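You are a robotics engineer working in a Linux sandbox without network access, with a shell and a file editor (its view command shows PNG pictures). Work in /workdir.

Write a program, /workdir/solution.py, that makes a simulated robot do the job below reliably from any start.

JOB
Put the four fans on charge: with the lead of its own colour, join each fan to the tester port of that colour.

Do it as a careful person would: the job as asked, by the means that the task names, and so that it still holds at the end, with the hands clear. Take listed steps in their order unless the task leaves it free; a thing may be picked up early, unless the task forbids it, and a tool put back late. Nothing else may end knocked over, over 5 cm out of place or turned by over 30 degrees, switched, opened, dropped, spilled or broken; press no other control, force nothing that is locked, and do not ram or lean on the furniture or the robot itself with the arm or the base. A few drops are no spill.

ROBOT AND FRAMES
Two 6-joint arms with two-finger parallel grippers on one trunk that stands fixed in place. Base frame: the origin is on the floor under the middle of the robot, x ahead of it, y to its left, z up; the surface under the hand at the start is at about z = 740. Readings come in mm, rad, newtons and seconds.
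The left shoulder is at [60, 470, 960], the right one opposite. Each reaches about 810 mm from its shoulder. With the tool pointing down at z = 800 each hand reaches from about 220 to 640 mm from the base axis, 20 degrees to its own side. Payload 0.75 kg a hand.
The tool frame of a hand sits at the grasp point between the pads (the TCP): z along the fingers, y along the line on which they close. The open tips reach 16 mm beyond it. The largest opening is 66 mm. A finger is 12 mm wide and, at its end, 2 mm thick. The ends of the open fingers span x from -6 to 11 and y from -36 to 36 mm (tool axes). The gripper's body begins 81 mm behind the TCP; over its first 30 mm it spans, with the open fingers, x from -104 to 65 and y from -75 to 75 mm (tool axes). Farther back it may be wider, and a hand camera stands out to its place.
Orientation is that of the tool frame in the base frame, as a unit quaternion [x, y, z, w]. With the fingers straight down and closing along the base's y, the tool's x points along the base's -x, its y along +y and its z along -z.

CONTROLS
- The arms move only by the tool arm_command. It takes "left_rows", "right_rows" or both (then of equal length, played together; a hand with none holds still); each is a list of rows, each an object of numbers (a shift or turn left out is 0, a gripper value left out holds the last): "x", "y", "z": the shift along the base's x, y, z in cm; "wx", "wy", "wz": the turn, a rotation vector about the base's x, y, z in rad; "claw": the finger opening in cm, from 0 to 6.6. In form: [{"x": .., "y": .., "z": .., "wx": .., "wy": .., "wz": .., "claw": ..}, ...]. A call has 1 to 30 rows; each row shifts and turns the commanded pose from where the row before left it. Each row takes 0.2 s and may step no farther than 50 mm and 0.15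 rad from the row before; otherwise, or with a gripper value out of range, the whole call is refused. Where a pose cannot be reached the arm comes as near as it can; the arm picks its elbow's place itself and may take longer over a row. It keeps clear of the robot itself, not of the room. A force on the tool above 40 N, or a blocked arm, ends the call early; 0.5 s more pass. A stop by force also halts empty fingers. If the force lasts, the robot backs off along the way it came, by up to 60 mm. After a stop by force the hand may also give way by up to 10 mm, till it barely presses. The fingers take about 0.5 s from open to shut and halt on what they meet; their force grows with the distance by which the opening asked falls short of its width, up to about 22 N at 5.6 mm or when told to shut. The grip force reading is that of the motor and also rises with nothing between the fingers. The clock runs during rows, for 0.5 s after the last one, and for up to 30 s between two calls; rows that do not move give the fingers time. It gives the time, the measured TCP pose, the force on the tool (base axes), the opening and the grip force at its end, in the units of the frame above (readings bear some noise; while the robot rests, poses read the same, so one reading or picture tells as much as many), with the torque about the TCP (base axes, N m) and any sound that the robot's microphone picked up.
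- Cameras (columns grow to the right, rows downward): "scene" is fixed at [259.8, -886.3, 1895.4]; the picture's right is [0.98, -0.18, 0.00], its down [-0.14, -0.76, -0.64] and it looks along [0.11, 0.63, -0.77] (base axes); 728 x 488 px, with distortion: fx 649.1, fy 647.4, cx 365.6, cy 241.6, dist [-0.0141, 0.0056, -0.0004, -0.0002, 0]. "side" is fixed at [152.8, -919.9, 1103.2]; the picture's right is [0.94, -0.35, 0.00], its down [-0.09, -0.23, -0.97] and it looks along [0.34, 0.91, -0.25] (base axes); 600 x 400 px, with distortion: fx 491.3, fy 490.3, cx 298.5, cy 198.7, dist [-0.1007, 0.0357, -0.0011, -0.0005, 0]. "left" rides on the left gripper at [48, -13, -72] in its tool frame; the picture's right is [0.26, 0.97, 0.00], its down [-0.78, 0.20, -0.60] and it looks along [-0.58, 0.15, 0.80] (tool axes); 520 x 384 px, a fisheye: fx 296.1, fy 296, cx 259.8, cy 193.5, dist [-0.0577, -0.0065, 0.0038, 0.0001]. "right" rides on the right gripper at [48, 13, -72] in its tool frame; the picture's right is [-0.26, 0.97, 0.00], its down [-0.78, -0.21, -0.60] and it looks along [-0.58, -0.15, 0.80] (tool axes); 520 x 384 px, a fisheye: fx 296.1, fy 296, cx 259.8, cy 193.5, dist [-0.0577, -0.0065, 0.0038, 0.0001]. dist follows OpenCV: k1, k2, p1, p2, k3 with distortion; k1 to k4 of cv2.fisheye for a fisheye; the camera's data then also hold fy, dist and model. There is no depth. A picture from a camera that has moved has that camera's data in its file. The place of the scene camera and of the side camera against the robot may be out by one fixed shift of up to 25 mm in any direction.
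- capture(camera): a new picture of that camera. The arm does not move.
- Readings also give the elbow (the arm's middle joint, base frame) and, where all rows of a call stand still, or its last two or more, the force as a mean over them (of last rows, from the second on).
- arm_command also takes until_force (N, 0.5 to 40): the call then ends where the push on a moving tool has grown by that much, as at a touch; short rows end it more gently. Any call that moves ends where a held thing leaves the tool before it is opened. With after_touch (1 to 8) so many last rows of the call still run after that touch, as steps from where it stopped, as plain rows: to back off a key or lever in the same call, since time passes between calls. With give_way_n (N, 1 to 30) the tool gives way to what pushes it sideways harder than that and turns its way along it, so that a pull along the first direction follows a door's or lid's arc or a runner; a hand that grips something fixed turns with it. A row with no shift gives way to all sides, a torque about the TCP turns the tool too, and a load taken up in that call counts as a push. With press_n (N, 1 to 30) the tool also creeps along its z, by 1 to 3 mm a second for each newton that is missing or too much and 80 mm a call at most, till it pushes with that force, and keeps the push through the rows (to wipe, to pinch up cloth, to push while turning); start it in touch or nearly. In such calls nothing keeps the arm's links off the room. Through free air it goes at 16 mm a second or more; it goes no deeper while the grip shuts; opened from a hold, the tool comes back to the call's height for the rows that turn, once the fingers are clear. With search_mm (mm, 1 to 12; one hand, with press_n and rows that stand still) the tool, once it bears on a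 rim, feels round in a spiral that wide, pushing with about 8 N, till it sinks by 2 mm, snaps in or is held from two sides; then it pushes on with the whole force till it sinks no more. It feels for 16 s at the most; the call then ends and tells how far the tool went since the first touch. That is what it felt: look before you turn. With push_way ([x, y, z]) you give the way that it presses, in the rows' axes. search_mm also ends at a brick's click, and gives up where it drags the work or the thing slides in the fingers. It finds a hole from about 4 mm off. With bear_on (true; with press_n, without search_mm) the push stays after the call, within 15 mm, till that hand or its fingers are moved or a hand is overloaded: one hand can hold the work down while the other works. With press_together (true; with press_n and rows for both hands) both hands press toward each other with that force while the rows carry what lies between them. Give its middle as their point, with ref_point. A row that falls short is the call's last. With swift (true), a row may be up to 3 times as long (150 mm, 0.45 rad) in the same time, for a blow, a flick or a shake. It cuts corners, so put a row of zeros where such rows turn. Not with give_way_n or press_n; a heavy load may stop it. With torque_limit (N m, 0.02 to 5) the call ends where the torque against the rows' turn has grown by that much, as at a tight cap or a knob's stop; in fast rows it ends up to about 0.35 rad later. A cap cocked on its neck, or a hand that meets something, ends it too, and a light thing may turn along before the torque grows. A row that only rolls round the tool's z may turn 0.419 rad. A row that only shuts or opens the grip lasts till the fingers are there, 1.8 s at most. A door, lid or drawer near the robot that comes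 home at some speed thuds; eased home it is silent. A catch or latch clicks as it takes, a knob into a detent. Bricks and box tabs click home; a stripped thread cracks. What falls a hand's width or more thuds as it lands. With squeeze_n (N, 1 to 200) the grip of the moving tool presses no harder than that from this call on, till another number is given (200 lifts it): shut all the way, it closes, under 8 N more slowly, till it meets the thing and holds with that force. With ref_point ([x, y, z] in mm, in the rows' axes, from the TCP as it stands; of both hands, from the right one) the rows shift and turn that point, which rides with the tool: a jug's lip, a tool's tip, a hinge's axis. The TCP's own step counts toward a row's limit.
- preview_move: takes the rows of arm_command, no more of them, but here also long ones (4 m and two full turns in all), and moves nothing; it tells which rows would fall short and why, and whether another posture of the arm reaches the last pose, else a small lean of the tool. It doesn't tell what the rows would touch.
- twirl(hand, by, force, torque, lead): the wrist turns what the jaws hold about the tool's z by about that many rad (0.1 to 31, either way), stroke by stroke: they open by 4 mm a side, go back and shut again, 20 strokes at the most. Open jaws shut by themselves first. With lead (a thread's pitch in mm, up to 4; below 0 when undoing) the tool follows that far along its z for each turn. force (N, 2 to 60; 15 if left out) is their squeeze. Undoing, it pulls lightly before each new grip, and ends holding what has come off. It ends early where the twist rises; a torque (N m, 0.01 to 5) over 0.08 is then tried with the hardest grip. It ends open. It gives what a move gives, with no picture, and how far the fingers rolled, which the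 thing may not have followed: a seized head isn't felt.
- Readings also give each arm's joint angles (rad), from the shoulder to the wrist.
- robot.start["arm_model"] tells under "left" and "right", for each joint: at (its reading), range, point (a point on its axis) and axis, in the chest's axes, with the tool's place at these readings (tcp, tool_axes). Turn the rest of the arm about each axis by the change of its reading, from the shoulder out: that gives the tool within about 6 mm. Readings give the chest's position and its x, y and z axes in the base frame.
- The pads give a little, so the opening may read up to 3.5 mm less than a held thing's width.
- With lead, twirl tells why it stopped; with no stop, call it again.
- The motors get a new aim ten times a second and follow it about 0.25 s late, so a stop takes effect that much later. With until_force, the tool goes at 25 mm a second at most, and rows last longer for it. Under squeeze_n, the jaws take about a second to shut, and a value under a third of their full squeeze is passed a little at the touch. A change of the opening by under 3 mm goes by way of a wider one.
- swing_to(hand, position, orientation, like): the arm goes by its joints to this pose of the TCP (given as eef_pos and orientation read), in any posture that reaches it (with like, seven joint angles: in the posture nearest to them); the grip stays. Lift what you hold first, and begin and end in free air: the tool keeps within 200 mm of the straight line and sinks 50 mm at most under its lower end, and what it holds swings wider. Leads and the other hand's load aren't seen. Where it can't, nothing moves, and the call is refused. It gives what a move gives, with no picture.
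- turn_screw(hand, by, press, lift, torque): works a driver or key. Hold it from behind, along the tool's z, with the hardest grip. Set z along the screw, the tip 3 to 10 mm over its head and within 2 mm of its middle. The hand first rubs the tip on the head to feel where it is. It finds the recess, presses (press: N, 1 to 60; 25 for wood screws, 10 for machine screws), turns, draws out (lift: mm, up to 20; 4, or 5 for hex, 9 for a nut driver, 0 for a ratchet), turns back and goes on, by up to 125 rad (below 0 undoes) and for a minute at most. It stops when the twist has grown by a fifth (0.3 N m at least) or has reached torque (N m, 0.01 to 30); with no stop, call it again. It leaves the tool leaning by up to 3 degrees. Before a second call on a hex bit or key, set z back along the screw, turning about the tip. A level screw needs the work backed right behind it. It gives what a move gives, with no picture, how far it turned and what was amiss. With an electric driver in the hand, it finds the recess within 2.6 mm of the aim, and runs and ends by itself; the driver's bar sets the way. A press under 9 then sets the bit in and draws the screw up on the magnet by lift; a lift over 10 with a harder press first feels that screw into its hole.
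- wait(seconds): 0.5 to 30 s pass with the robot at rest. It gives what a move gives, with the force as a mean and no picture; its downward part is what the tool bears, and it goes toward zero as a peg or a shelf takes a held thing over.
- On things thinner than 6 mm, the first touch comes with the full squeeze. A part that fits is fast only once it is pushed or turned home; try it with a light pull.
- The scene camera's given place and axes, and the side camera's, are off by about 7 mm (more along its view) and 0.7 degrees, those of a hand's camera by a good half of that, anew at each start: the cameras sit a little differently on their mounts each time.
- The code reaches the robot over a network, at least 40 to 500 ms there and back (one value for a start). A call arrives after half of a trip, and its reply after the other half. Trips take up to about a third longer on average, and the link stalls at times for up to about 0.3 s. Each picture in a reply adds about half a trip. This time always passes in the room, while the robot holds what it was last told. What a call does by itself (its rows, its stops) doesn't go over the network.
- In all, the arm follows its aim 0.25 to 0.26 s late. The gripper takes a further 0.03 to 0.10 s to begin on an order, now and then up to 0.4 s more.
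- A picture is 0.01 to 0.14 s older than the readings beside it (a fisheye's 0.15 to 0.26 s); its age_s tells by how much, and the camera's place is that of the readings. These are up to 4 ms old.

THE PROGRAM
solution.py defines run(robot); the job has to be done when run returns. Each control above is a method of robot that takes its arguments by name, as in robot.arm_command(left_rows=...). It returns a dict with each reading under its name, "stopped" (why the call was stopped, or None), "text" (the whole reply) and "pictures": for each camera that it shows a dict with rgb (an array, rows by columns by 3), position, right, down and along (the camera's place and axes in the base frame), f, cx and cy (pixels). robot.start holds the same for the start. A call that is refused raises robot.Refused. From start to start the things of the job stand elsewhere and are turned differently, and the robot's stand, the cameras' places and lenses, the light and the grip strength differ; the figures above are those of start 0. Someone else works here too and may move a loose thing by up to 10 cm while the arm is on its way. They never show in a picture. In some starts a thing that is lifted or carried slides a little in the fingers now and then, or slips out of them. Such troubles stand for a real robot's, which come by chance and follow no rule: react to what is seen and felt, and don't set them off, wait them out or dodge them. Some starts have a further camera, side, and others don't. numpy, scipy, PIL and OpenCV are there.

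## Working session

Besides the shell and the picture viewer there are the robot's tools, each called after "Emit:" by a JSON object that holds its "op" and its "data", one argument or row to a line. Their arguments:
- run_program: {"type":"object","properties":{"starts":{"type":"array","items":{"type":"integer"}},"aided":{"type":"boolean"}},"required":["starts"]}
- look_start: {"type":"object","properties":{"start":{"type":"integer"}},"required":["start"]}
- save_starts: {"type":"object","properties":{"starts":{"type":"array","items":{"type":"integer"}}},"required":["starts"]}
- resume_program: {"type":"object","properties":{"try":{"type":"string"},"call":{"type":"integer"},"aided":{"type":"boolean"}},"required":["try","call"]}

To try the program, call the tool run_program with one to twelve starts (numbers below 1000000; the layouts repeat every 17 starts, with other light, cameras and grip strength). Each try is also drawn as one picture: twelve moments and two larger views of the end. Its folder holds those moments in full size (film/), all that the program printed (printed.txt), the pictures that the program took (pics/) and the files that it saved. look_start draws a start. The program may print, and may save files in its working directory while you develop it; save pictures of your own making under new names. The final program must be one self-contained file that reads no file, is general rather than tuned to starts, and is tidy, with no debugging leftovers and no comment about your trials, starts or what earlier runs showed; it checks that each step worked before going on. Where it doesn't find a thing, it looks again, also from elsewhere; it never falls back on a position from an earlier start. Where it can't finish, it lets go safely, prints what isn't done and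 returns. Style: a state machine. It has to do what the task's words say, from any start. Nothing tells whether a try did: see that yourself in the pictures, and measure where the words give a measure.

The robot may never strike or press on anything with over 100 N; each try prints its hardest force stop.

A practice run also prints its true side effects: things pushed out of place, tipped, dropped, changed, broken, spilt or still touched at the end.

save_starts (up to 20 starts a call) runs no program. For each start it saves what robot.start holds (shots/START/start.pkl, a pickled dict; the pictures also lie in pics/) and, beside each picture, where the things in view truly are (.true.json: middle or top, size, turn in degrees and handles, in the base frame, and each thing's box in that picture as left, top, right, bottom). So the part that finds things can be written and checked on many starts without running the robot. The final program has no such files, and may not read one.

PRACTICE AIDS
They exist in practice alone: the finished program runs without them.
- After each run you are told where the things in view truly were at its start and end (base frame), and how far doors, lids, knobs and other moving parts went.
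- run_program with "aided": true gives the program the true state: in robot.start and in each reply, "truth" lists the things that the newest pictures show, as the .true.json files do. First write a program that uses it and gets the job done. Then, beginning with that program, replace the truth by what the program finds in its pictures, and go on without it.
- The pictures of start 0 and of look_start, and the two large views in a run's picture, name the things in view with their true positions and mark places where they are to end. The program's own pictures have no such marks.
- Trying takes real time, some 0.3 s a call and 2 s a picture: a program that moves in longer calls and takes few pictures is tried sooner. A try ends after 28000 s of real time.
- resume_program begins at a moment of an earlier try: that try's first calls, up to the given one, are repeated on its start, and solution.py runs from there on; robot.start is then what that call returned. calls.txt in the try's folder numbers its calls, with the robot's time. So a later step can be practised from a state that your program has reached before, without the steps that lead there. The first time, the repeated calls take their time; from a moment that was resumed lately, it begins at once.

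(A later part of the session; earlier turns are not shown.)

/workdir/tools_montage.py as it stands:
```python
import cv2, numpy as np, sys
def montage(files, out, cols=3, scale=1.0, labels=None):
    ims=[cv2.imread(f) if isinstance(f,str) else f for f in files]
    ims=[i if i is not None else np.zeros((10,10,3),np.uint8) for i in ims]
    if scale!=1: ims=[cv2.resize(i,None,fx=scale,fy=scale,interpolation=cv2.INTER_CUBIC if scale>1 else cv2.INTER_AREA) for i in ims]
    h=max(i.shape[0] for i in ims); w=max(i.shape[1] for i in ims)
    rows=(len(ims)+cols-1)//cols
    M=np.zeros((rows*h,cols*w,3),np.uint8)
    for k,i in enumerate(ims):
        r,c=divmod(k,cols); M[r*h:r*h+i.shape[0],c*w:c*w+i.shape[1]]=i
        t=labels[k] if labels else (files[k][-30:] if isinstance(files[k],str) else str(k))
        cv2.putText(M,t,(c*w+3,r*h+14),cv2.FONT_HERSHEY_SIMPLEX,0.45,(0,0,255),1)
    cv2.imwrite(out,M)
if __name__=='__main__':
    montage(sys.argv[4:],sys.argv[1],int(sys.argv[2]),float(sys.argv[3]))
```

View /workdir/v/m1.png

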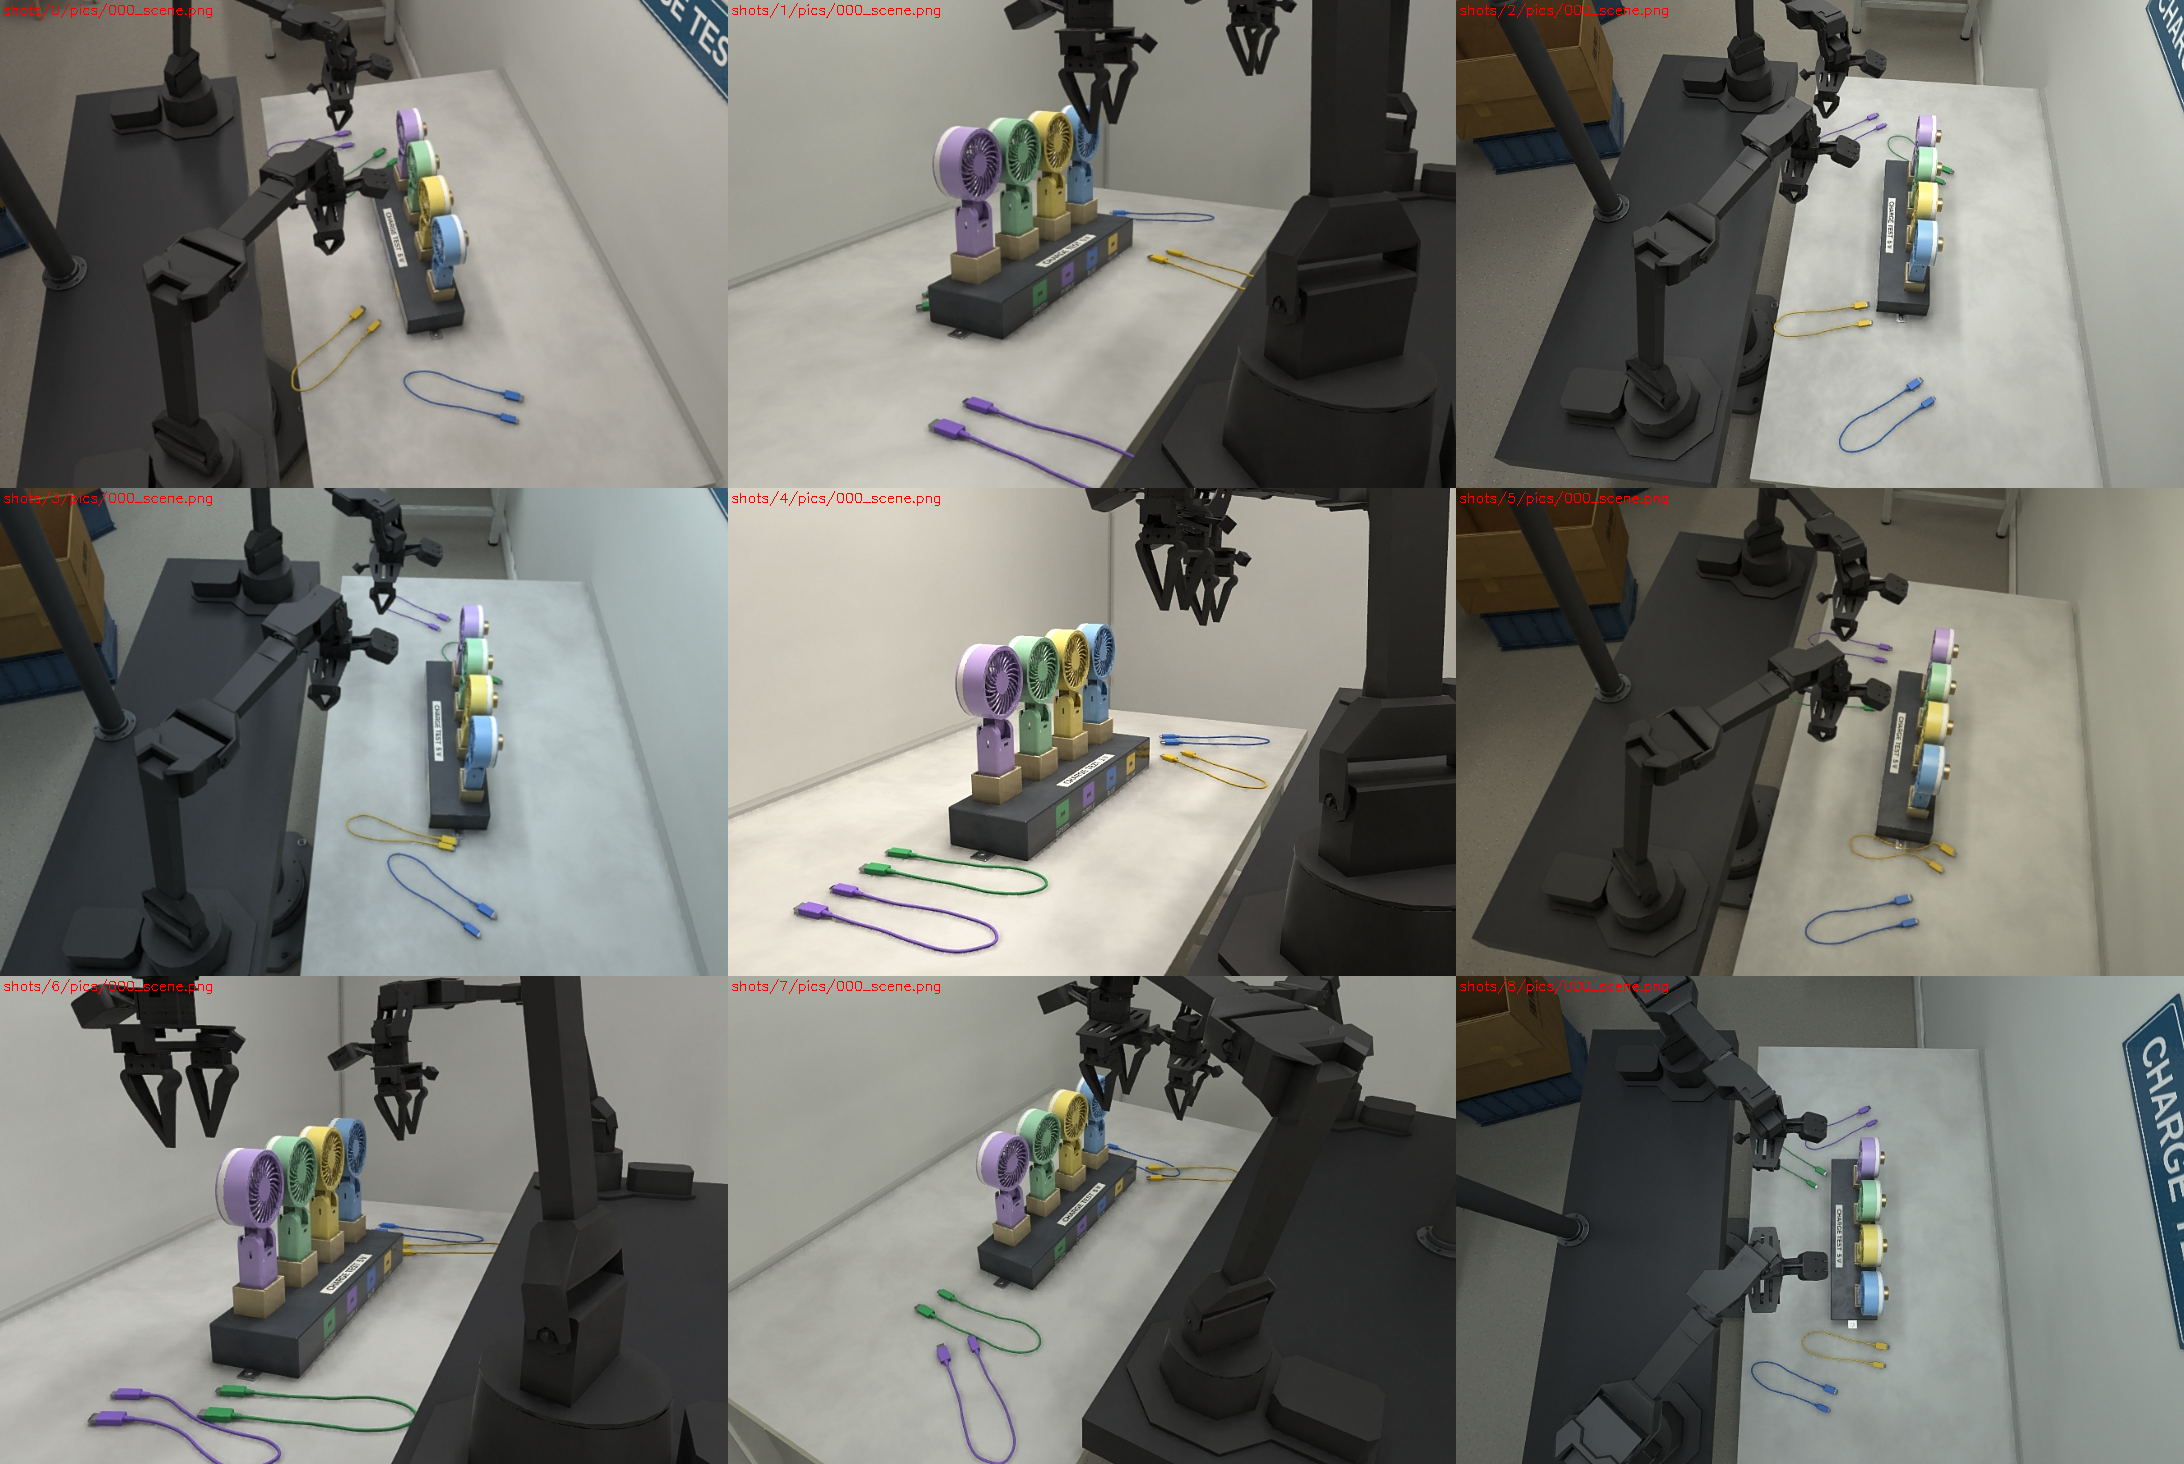

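View /workdir/v/m2.png

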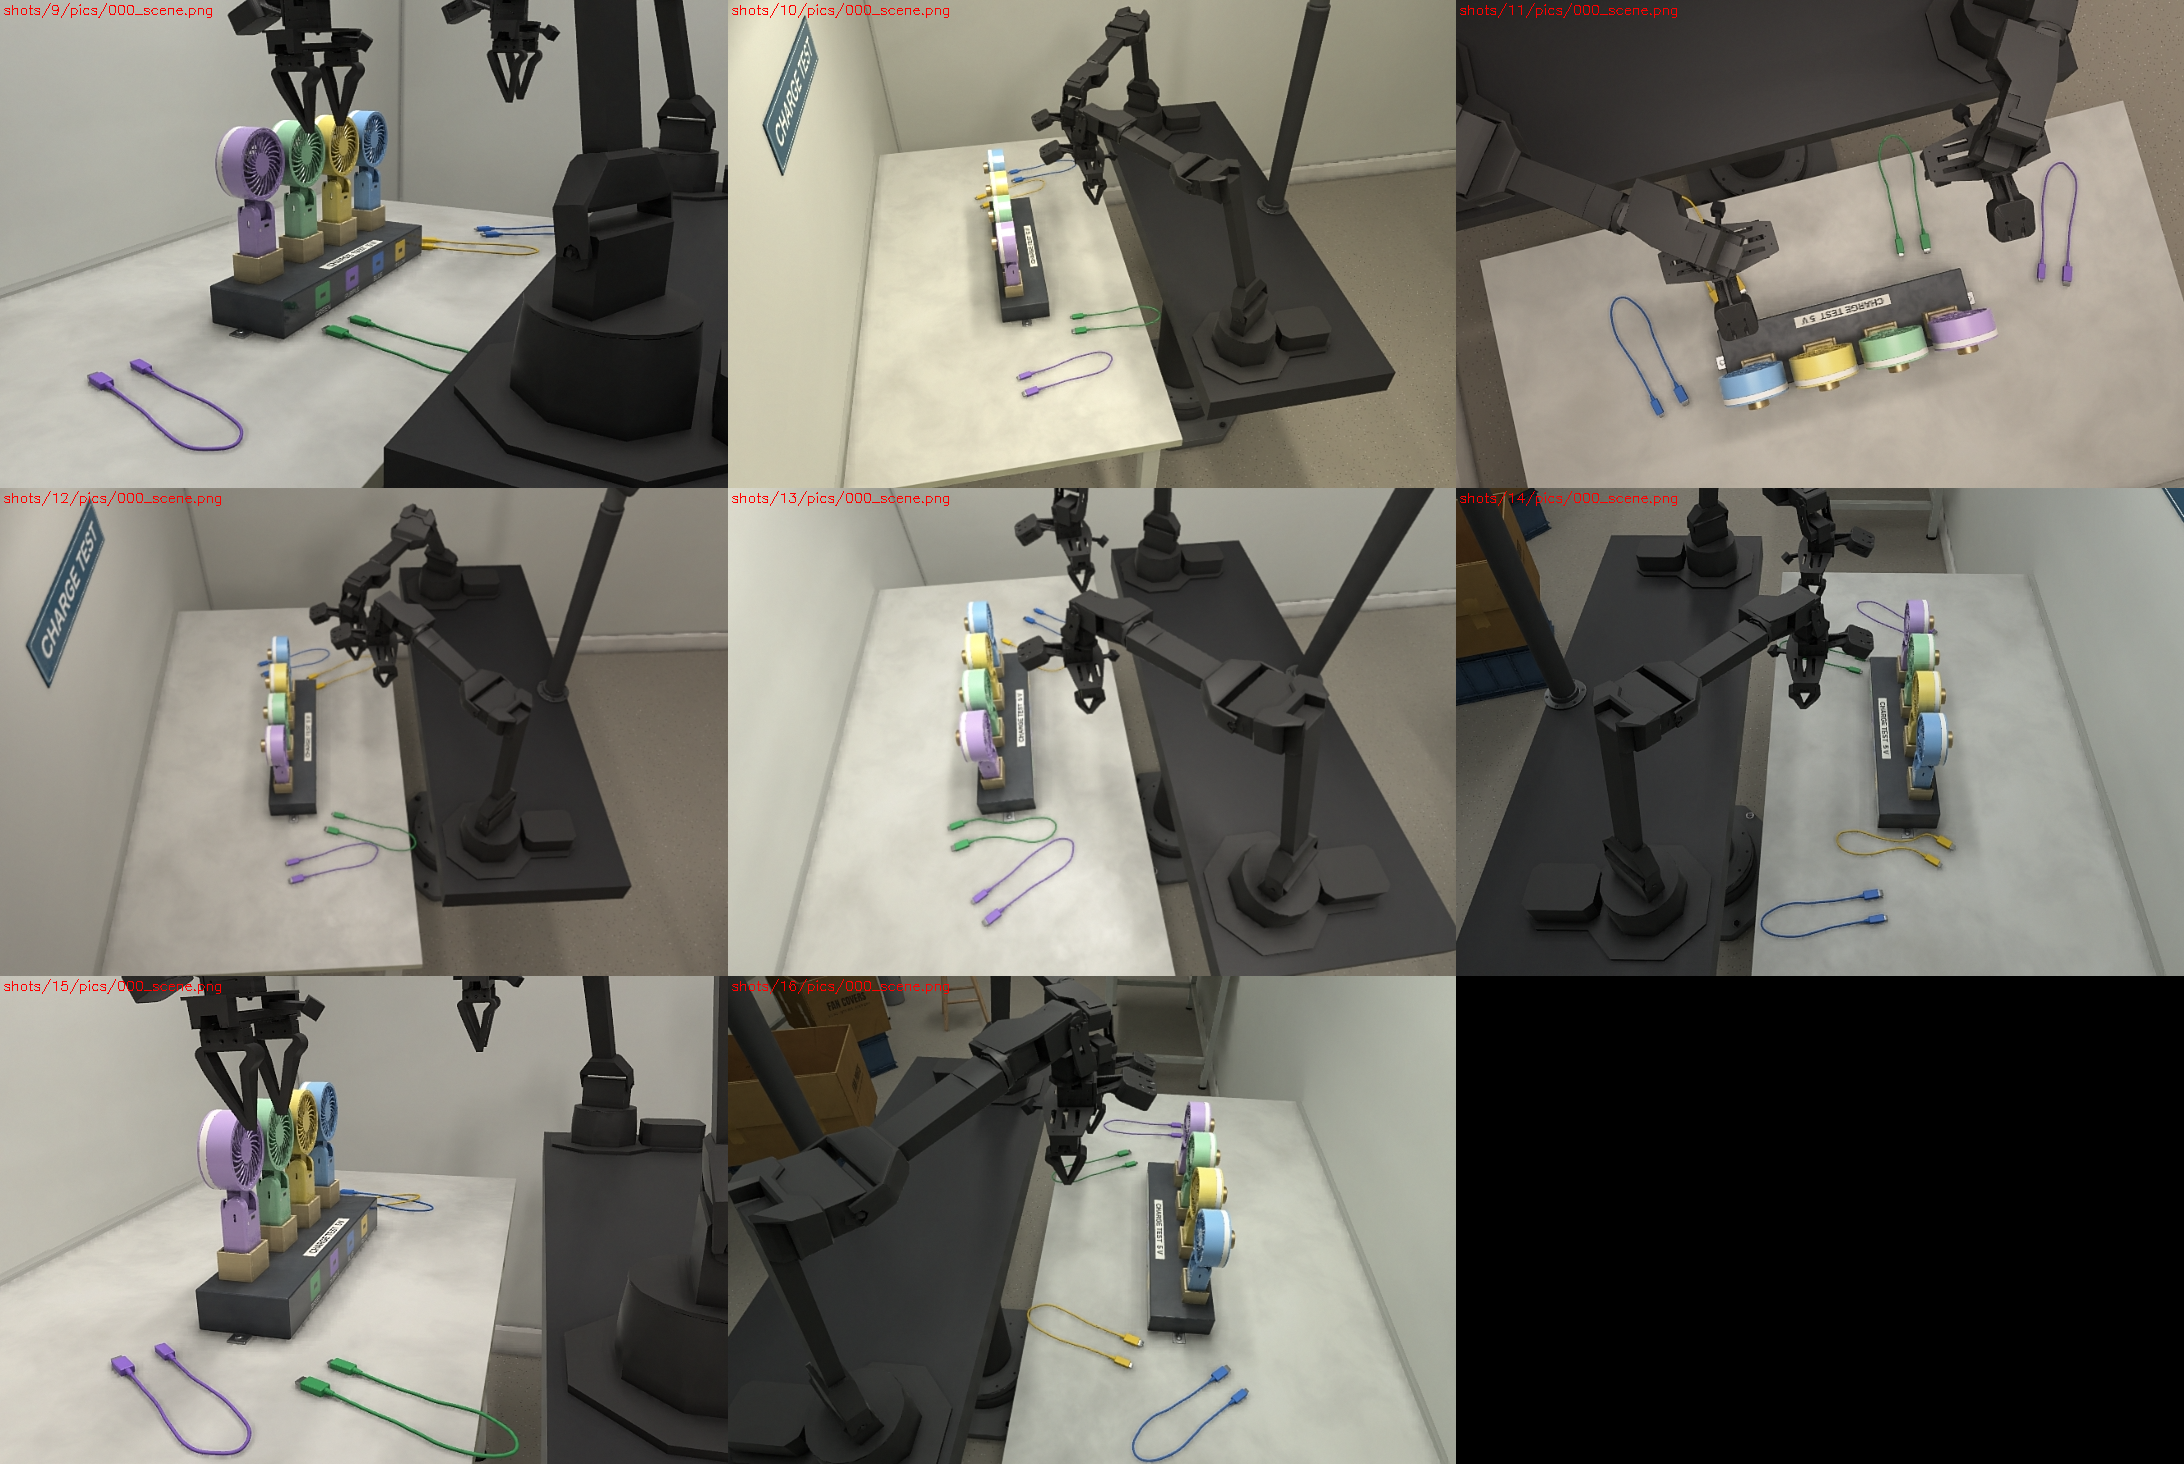

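```bash
cd /workdir; python3 - <<'E'
import cv2
from tools_montage import montage
a=cv2.imread('shots/4/pics/000_scene.png')[120:480,40:560]
b=cv2.imread('shots/9/pics/000_scene.png')[100:460,60:580]
montage([a,b],'v/z1.png',1,2.6)
E
python3 tools_montage.py v/m3.png 4 1 shots/{0,1,3,6,7,13}/pics/000_{left,right}.png
```

```text
(no output)
```

View /workdir/v/z1.png

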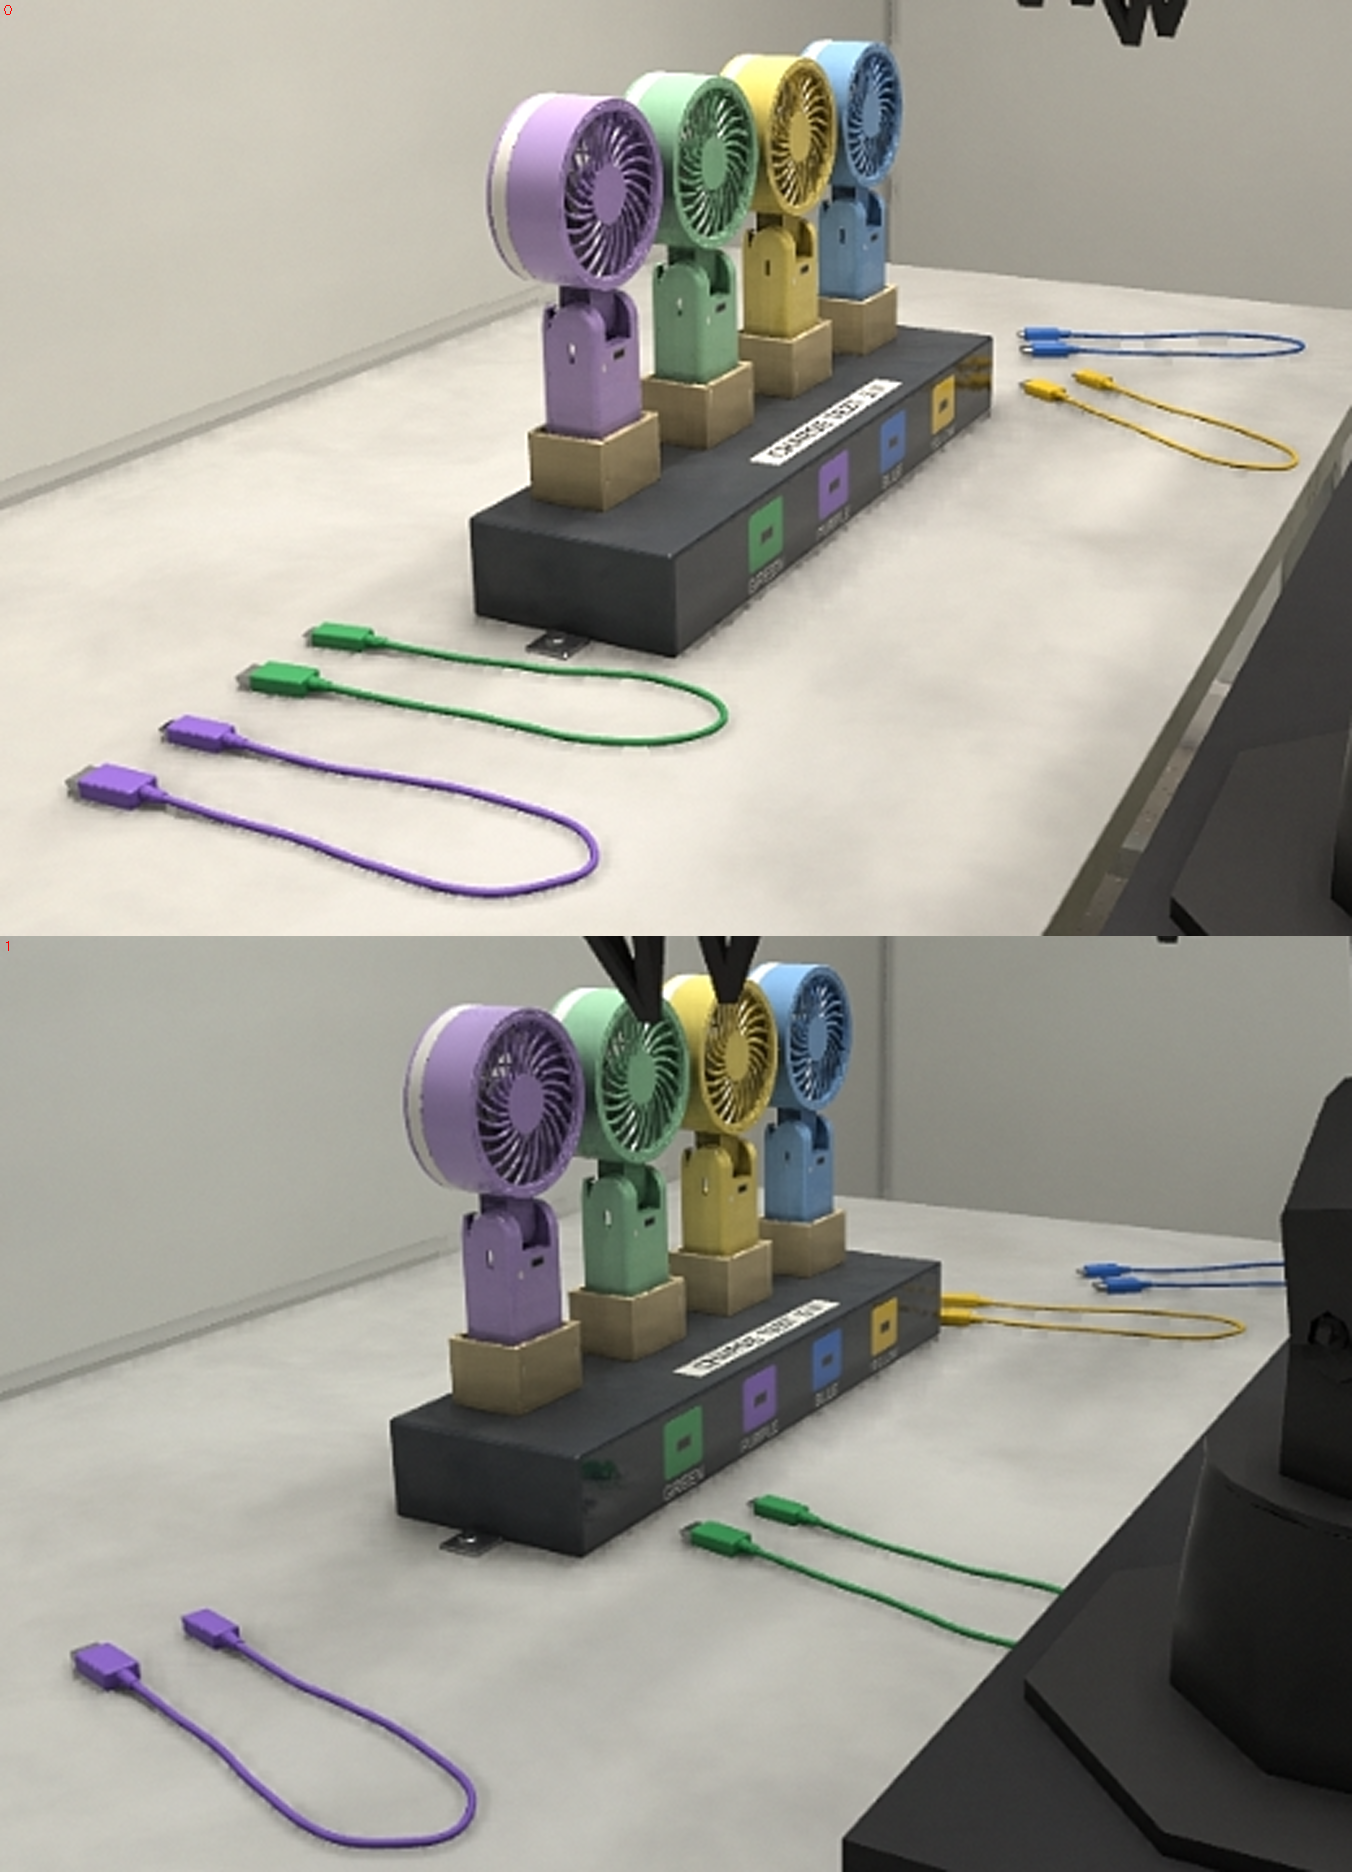

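View /workdir/v/m3.png

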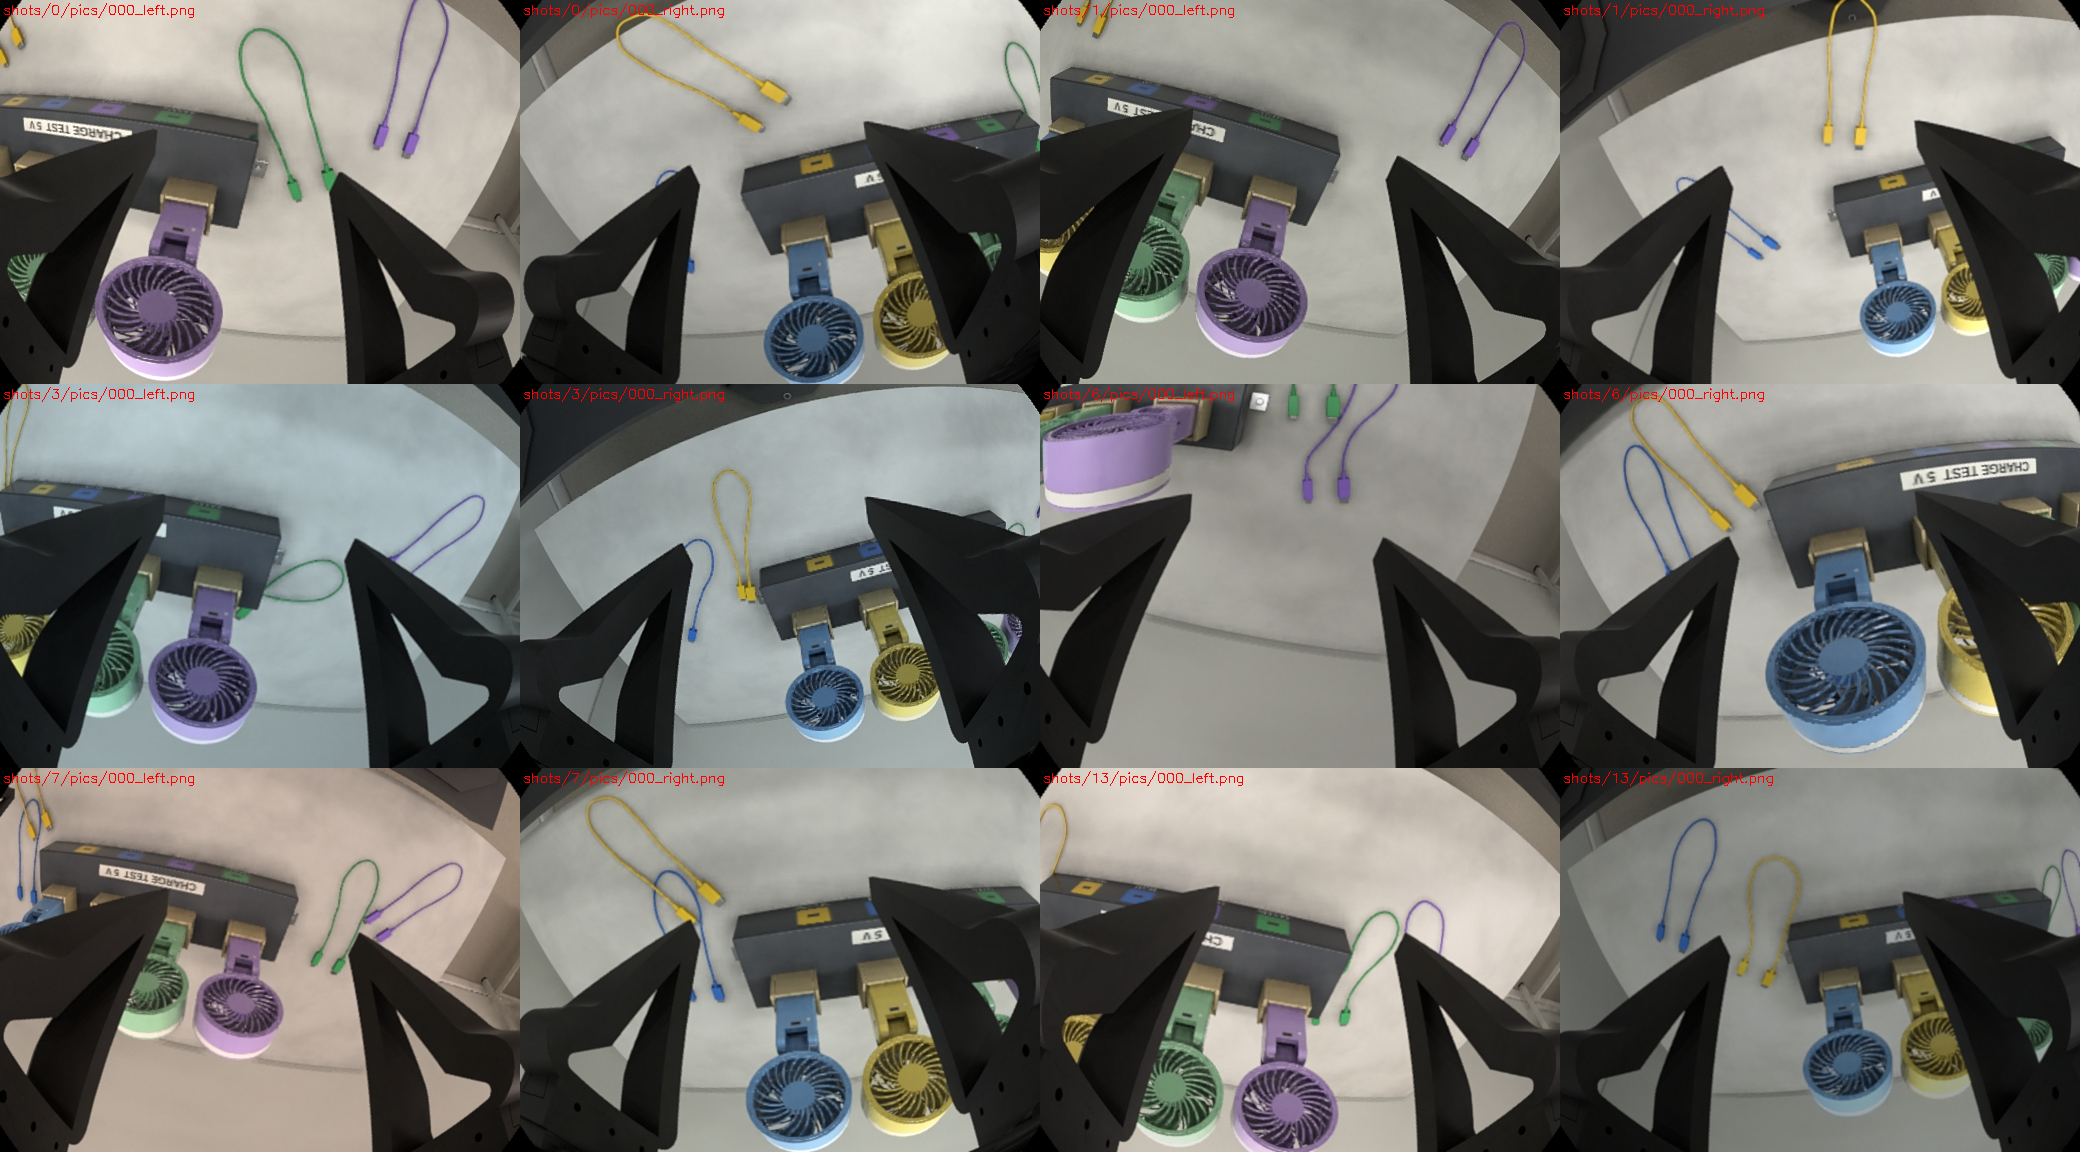

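```bash
cd /workdir
cat > solution.py <<'E'
import numpy as np, time, os, sys
from scipy.spatial.transform import Rotation as Rot
def toolR(pitch,yaw=0):
    R0=np.array([[-1,0,0],[0,1,0],[0,0,-1.]])
    return Rot.from_euler('z',yaw,degrees=True).as_matrix()@Rot.from_euler('y',-pitch,degrees=True).as_matrix()@R0
class Arm:
    def __init__(s,robot,h):
        s.robot=robot;s.h=h
        s.p=np.array(robot.start[h+'_eef_pos']);s.R=Rot.from_quat(robot.start[h+'_orientation']).as_matrix()
    def go(s,p,R,claw=None,step=30,**k):
        d=np.array(p)-s.p; w=Rot.from_matrix(R@s.R.T).as_rotvec()
        n=int(max(1,np.ceil(np.linalg.norm(d)/step),np.ceil(np.linalg.norm(w)/0.12)))
        row=dict(zip(['x','y','z','wx','wy','wz'],map(float,list(d/n/10)+list(w/n))))
        if claw is not None: row['claw']=claw
        t=time.time()
        r=s.robot.arm_command(**{s.h+'_rows':[row]*n},**k)
        s.p=np.array(p,float);s.R=R
        pm=np.array(r[s.h+'_eef_pos']);Rm=Rot.from_quat(r[s.h+'_orientation']).as_matrix()
        print('go',s.h,np.round(p,1),'err',np.round(pm-s.p,1),np.round(Rot.from_matrix(Rm@R.T).as_rotvec(degrees=True),1),'F',r[s.h+'_ft_force'],r['stopped'],list(r['pictures']),'t',r['clock'],round(time.time()-t,2))
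        return r
def run(robot):
    print(os.getcwd(),os.listdir('.'),sys.version,dir(robot))
    L=Arm(robot,'left')
    r=L.go([380,120,900],toolR(40))
    print(r['text']); print({k:v for k,v in r.items() if k not in('pictures','text','truth')})
    t=time.time();r=robot.capture(camera='left');print(time.time()-t,r['text'],{k:v for k,v in r['pictures']['left'].items() if k!='rgb'})
    r=L.go([400,120,830],toolR(40));robot.capture(camera='left')
    r=L.go([425,120,800],toolR(40));robot.capture(camera='left');robot.capture(camera='side');robot.capture(camera='scene')
    for i in range(5):
        L.go(L.p+[0,1,0],L.R)
    for i in range(8):
        L.go(L.p+[0,-1,0],L.R)
    for i in range(8):
        L.go(L.p+[0,0,1],L.R)
    for i in range(8):
        L.go(L.p+[0,0,-1],L.R)
    r=L.go([420,159,890],toolR(40));robot.capture(camera='left')
    r=L.go([485,159,890],toolR(40));robot.capture(camera='left');robot.capture(camera='side');robot.capture(camera='scene')
    r=L.go([400,159,890],toolR(40),claw=1.6);robot.capture(camera='left')
    print(robot.preview_move(left_rows=[dict(x=-20,z=-12)]))
E
```

```text
(no output)
```

Emit:
{"op": "run_program", "data": {
  "starts": [0],
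  "aided": true
}}

```text
start 0: the program ran to its end; ended at 33 s after 46 calls; force stops 0; side effects: none; picture: runs/002_start0/film.png
truly, at the start (base frame, mm): purple lead middle [317.0, 387.0, 742.0]; purple wide plug middle [434.0, 418.0, 744.0], turned -86.0 degrees; purple narrow plug middle [436.0, 370.0, 744.0], turned -86.0 degrees; green lead middle [428.0, 239.0, 742.0]; green wide plug middle [514.0, 325.0, 744.0], turned -56.0 degrees; green narrow plug middle [540.0, 285.0, 744.0], turned -56.0 degrees; yellow lead middle [291.0, -243.0, 742.0]; yellow wide plug middle [370.0, -151.0, 744.0], turned -52.0 degrees; yellow narrow plug middle [399.0, -190.0, 744.0], turned -52.0 degrees; blue lead middle [513.0, -358.0, 742.0]; blue wide plug middle [629.0, -392.0, 744.0], turned -118.0 degrees; blue narrow plug middle [606.0, -434.0, 744.0], turned -118.0 degrees; hand fan middle [555.0, 159.0, 898.0], turned -90.0 degrees; hand fan middle [555.0, 53.0, 898.0], turned -90.0 degrees; hand fan middle [555.0, -159.0, 898.0], turned -90.0 degrees; hand fan middle [555.0, -53.0, 898.0], turned -90.0 degrees
truly, at the end (base frame, mm): purple lead middle [317.0, 387.0, 742.0]; purple wide plug middle [434.0, 418.0, 744.0], turned -86.0 degrees; purple narrow plug middle [436.0, 370.0, 744.0], turned -86.0 degrees; green lead middle [428.0, 239.0, 742.0]; green wide plug middle [514.0, 325.0, 744.0], turned -56.0 degrees; green narrow plug middle [540.0, 285.0, 744.0], turned -56.0 degrees; yellow lead middle [291.0, -243.0, 742.0]; yellow wide plug middle [370.0, -151.0, 744.0], turned -52.0 degrees; yellow narrow plug middle [399.0, -190.0, 744.0], turned -52.0 degrees; blue lead middle [513.0, -358.0, 742.0]; blue wide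 plug middle [629.0, -392.0, 744.0], turned -118.0 degrees; blue narrow plug middle [606.0, -434.0, 744.0], turned -118.0 degrees; hand fan middle [555.0, 159.0, 898.0], turned -90.0 degrees; hand fan middle [555.0, 53.0, 898.0], turned -90.0 degrees; hand fan middle [555.0, -159.0, 898.0], turned -90.0 degrees; hand fan middle [555.0, -53.0, 898.0], turned -90.0 degrees
 from here)", 'truth': [{'name': 'purple lead', 'centre': [317.0, 387.0, 742.0], 'corners': [[241.0, 400.0, 742.0], [237.0, 367.0, 742.0], [416.0, 369.0, 744.0], [413.0, 417.0, 744.0]], 'top_z': 744.0}, {'name': 'purple wide plug', 'centre': [434.0, 418.0, 744.0], 'size': [16.0, 9.0, 47.0], 'yaw': -86.0, 'tilt': 90, 'foot_top_z': [740.0, 749.0]}, {'name': 'purple narrow plug', 'centre': [436.0, 370.0, 744.0], 'size': [13.0, 8.0, 44.0], 'yaw': -86.0, 'tilt': 90, 'foot_top_z': [740.0, 748.0]}, {'name': 'green lead', 'centre': [428.0, 239.0, 742.0], 'corners': [[353.0, 206.0, 742.0], [372.0, 181.0, 742.0], [523.0, 274.0, 744.0], [496.0, 314.0, 744.0]], 'top_z': 744.0}, {'name': 'green wide plug', 'centre': [514.0, 325.0, 744.0], 'size': [16.0, 9.0, 47.0], 'yaw': -56.0, 'tilt': 90, 'foot_top_z': [740.0, 749.0]}, {'name': 'green narrow plug', 'centre': [540.0, 285.0, 744.0], 'size': [13.0, 8.0, 44.0], 'yaw': -56.0, 'tilt': 90, 'foot_top_z': [740.0, 748.0]}, {'name': 'yellow lead', 'centre': [291.0, -243.0, 742.0], 'corners': [[220.0, -275.0, 742.0], [236.0, -304.0, 742.0], [383.0, -202.0, 744.0], [353.0, -164.0, 744.0]], 'top_z': 744.0}, {'name': 'yellow wide plug', 'centre': [370.0, -151.0, 744.0], 'size': [16.0, 9.0, 47.0], 'yaw': -52.0, 'tilt': 90, 'foot_top_z': [740.0, 749.0]}, {'name': 'yellow narrow plug', 'centre': [399.0, -190.0, 744.0], 'size': [13.0, 8.0, 44.0], 'yaw': -52.0, 'tilt': 90, 'foot_top_z':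 [740.0, 748.0]}, {'name': 'blue lead', 'centre': [513.0, -358.0, 742.0], 'corners': [[435.0, -333.0, 742.0], [588.0, -425.0, 744.0], [610.0, -382.0, 744.0], [451.0, -307.0, 742.0]], 'top_z': 744.0}, {'name': 'blue wide plug', 'centre': [629.0, -392.0, 744.0], 'size': [16.0, 9.0, 47.0], 'yaw': -118.0, 'tilt': 90, 'foot_top_z': [740.0, 749.0]}, {'name': 'blue narrow plug', 'centre': [606.0, -434.0, 744.0], 'size': [13.0, 8.0, 44.0], 'yaw': -118.0, 'tilt': 90, 'foot_top_z': [740.0, 748.0]}, {'name': 'hand fan', 'centre': [555.0, 159.0, 898.0], 'size': [96.0, 56.0, 206.0], 'yaw': -90.0, 'tilt': 0, 'foot_top_z': [795.0, 1001.0]}, {'name': 'hand fan', 'centre': [555.0, 53.0, 898.0], 'size': [96.0, 56.0, 206.0], 'yaw': -90.0, 'tilt': 0, 'foot_top_z': [795.0, 1002.0]}, {'name': 'hand fan', 'centre': [555.0, -159.0, 898.0], 'size': [96.0, 56.0, 206.0], 'yaw': -90.0, 'tilt': 0, 'foot_top_z': [795.0, 1001.0]}, {'name': 'hand fan', 'centre': [555.0, -53.0, 898.0], 'size': [96.0, 56.0, 206.0], 'yaw': -90.0, 'tilt': 0, 'foot_top_z': [795.0, 1002.0]}], 'pictures': {}}
```

```bash
cd /workdir; ls runs/002_start0 runs/002_start0/pics; cut -c1-600 runs/002_start0/printed.txt; head -5 runs/002_start0/calls.txt | cut -c1-300
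```

```text
runs/002_start0:
calls.txt
film
film.png
pics
printed.txt
solution.py

runs/002_start0/pics:
000_left.json
000_left.png
000_right.json
000_right.png
000_scene.json
000_scene.png
000_side.json
000_side.png
002_left.json
002_left.png
004_left.json
004_left.png
006_left.json
006_left.png
007_side.json
007_side.png
008_scene.json
008_scene.png
043_left.json
043_left.png
045_left.json
045_left.png
046_side.json
046_side.png
047_scene.json
047_scene.png
049_left.json
049_left.png
/workdir/runs/002_start0 ['.link', 'solution.py', 'printed.txt', 'pics'] 3.13.15 (main, Aug  5 2026, 12:25:43) [GCC 15.3.0] ['Refused', '__class__', '__delattr__', '__dict__', '__dir__', '__doc__', '__eq__', '__firstlineno__', '__format__', '__ge__', '__getattr__', '__getattribute__', '__getstate__', '__gt__', '__hash__', '__init__', '__init_subclass__', '__le__', '__lt__', '__module__', '__ne__', '__new__', '__reduce__', '__reduce_ex__', '__repr__', '__setattr__', '__sizeof__', '__static_attributes__', '__str__', '__subclasshook__', '__weakref__', '_answer', '_n', 'start']
go left [380 120 900] err [1.2 0.5 8.3] [-0.5 -0.1  0.1] F [-0.4, -1.2, 2.0] None [] t 1.8 0.74
clock: 1.8
left_eef_pos: [381.2, 120.5, 908.3]
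left_orientation: [-0.002, 0.939, -0.004, 0.343]
left_ft_force: [-0.4, -1.2, 2.0]
left_wrist_torque: [0.05, -0.01, 0.09]
left_width: 66.2
left_finger_force: 0.1
left_joint angles: [1.066, 0.311, 0.0, 1.848, -0.883, 0.812, 1.644]
left_elbow: [129.4, 341.3, 1227.9]
right_eef_pos: [326.3, -136.9, 991.0]
right_orientation: [-0.001, 1.0, -0.005, -0.003]
right_ft_force: [-1.3, -1.1, -1.0]
right_wrist_torque: [0.04, -0.07, 0.01]
right_width: 66.2
right_finger_force: 0.2
right_joint angles: [0.897, 0.251, 0.0, 1.47, 0.0, 1.433, 0.894]
right_elbow: [143.3, -368.0, 1235.7]
left joints allow a turn about the tool's z of: [4.712, -1.396]
chest position: [-0.0, 0.1, 959.9]
chest axes: [[1.0, 0.0, 0.0], [0.0, 1.0, 0.0], [0.0, 0.0, 1.0]]
{'stopped': None, 'clock': 1.8, 'left_eef_pos': [381.2, 120.5, 908.3], 'left_orientation': [-0.002, 0.939, -0.004, 0.343], 'left_ft_force': [-0.4, -1.2, 2.0], 'left_wrist_torque': [0.05, -0.01, 0.09], 'left_width': 66.2, 'left_finger_force': 0.1, 'left_joint angles': [1.066, 0.311, 0.0, 1.848, -0.883, 0.812, 1.644], 'left_elbow': [129.4, 341.3, 1227.9], 'right_eef_pos': [326.3, -136.9, 991.0], 'right_orientation': [-0.001, 1.0, -0.005, -0.003], 'right_ft_force': [-1.3, -1.1, -1.0], 'right_wrist_torque': [0.04, -0.07, 0.01], 'right_width': 66.2, 'right_finger_force': 0.2, 'right_joint angles': 
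1.3611681461334229 taken {'position': array([298.5, 107.2, 931.5]), 'right': array([-0.1923,  0.9661, -0.1723]), 'down': array([0.2041, 0.2111, 0.9559]), 'along': array([ 0.9599,  0.1486, -0.2378]), 'f': 296.1, 'cx': 259.8, 'cy': 193.5, 'fy': 296.0, 'dist': array([-0.0577, -0.0065,  0.0038,  0.0001]), 'model': 'fisheye', 'age_s': 0.176}
go left [400 120 830] err [-0.1  1.2  5.5] [-0.1 -0.2 -0.5] F [-1.4, 0.7, 1.1] None [] t 3.1 0.46
go left [425 120 800] err [-1.6  4.1  3. ] [ 0.3 -0.1 -0.5] F [-2.6, 2.6, 2.1] None [] t 4.3 0.41
go left [425. 121. 800.] err [-1.   2.4  2.4] [ 0.2 -0.1 -0.5] F [-1.3, 1.3, 2.4] None [] t 5.4 0.39
go left [425. 122. 800.] err [-0.7  1.3  2.4] [ 0.2 -0.2 -0.5] F [-0.8, 0.3, 0.9] None [] t 6.2 0.32
go left [425. 123. 800.] err [-0.9  0.8  1.9] [ 0.2 -0.2 -0.4] F [0.8, -1.7, -0.3] None [] t 7.0 0.31
go left [425. 124. 800.] err [-1.7  1.   0.3] [ 0.2 -0.1 -0.5] F [0.0, -1.8, 0.8] None [] t 7.8 0.31
go left [425. 125. 800.] err [-1.6  0.2  0.2] [ 0.2 -0.1 -0.5] F [1.7, -1.9, -0.3] None [] t 8.6 0.33
go left [425. 124. 800.] err [-1.7  1.4  0.1] [ 0.3 -0.1 -0.4] F [0.8, -2.8, 0.1] None [] t 9.4 0.32
go left [425. 123. 800.] err [-1.8  2.9  0.3] [ 0.2  0.  -0.5] F [-1.7, 2.0, 0.4] None [] t 10.2 0.34
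go left [425. 122. 800.] err [-1.7  3.8  0.3] [ 0.3  0.  -0.4] F [-1.6, 0.8, 0.3] None [] t 11.0 0.62
go left [425. 121. 800.] err [-1.5  4.   0.5] [ 0.1  0.  -0.3] F [-1.9, 2.7, 1.0] None [] t 11.8 0.33
go left [425. 120. 800.] err [-2.   3.5  0.9] [ 0.   0.  -0.5] F [-1.1, 3.6, 1.0] None [] t 12.6 0.42
go left [425. 119. 800.] err [-2.   3.9  1.6] [ 0.   0.  -0.5] F [-1.9, 3.3, 0.5] None [] t 13.4 0.45
go left [425. 118. 800.] err [-2.2  4.2  1.9] [ 0.   0.  -0.5] F [-1.8, 3.5, 1.2] None [] t 14.3 0.36
go left [425. 117. 800.] err [-1.7  3.7  2.8] [ 0.  -0.1 -0.4] F [-2.1, 3.2, 1.6] None [] t 15.1 0.35
go left [425. 117. 801.] err [-1.9  3.4  1.9] [ 0.  -0.1 -0.4] F [-1.2, 3.3, 0.9] None [] t 15.9 0.32
go left [425. 117. 802.] err [-2.   3.6  0.8] [ 0.   0.  -0.5] F [-1.0, 2.4, 0.5] None [] t 16.7 0.63
go left [425. 117. 803.] err [-2.1  3.4 -0.1] [ 0.2  0.  -0.4] F [-1.6, 2.7, 1.9] None [] t 17.5 0.31
go left [425. 117. 804.] err [-2.2  3.6 -1.2] [ 0.2  0.1 -0.5] F [-1.1, 3.4, 1.0] None [] t 18.3 0.31
go left [425. 117. 805.] err [-2.3  3.4 -1.7] [ 0.3  0.2 -0.5] F [-1.1, 2.6, -0.5] None [] t 19.1 0.33
go left [425. 117. 806.] err [-2.4  3.7 -2.6] [ 0.5  0.2 -0.3] F [-1.1, 2.5, 0.1] None [] t 19.9 0.33
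go left [425. 117. 807.] err [-2.4  3.7 -3.6] [ 0.5  0.3 -0.4] F [-1.7, 2.1, -1.3] None [] t 20.6 0.32
go left [425. 117. 808.] err [-2.6  3.8 -4.6] [ 0.6  0.3 -0.4] F [0.0, 1.4, -0.7] None [] t 21.4 0.33
go left [425. 117. 807.] err [-2.5  3.7 -3.4] [ 0.5  0.3 -0.3] F [-0.9, 2.5, -0.4] None [] t 22.2 0.64
go left [425. 117. 806.] err [-2.4  3.5 -2.2] [ 0.5  0.3 -0.3] F [-0.8, 1.7, 0.8] None [] t 23.0 0.31
go left [425. 117. 805.] err [-2.2  3.4 -1.2] [ 0.6  0.2 -0.5] F [-1.3, 1.0, 0.6] None [] t 23.8 0.31
go left [425. 117. 804.] err [-1.9  3.2  0.1] [ 0.5  0.1 -0.4] F [-0.5, 0.1, 0.6] None [] t 24.7 0.35
go left [425. 117. 803.] err [-1.4  3.1  1.3] [ 0.5  0.  -0.4] F [-1.5, 1.5, 1.4] None [] t 25.5 0.31
go left [425. 117. 802.] err [-1.2  2.9  2.4] [ 0.4 -0.1 -0.4] F [-1.3, 1.6, 1.3] None [] t 26.3 0.36
go left [425. 117. 801.] err [-1.   2.3  3.6] [ 0.3 -0.2 -0.4] F [-0.5, 1.3, 0.6] None [] t 27.1 0.32
go left [425. 117. 800.] err [-0.8  2.2  4.7] [ 0.2 -0.2 -0.4] F [-2.3, 1.4, 2.6] None [] t 27.9 0.6
go left [420 159 890] err [ 0.2 -1.4 -7.6] [ 0.8  0.5 -0.8] F [2.1, -2.9, -1.7] None [] t 29.3 0.54
go left [485 159 890] err [-3.6  2.5  3.6] [ 0.2  0.  -0.3] F [-3.9, 3.3, 1.0] None [] t 30.6 0.59
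go left [400 159 890] err [ 0.4 -1.3 -5.8] [ 0.8  0.5 -0.6] F [2.1, -3.1, -0.8] None [] t 32.2 0.5
{'stopped': None, 'text': "left hand would fall short: row 1 (row 1: the arm would meet the robot's body; short by 78.0 mm and 0.0 rad; no clear posture reaches the last pose from here)", 'left hand would fall short': "row 1 (row 1: the arm would meet the robot's body; short by 78.0 mm and 0.0 rad; no clear posture reaches the last pose from here)", 'truth': [{'name': 'purple lead', 'centre': [317.0, 387.0, 742.0], 'corners': [[241.0, 400.0, 742.0], [237.0, 367.0, 742.0], [416.0, 369.0, 744.0], [413.0, 417.0, 744.0]], 'top_z': 744.0}, {'name': 'purple wide plug', 'centre': [434.0, 418.0, 744.0
1 1.8 s arm_command
2 1.9 s capture
3 3.1 s arm_command
4 3.2 s capture
5 4.3 s arm_command
```

```bash
cd /workdir; P=runs/002_start0/pics; python3 tools_montage.py v/m.png 3 1.3 $P/00{2,4,6}_left.png $P/04{3,5,9}_left.png $P/007_side.png $P/046_side.png
```

```text
(no output)
```

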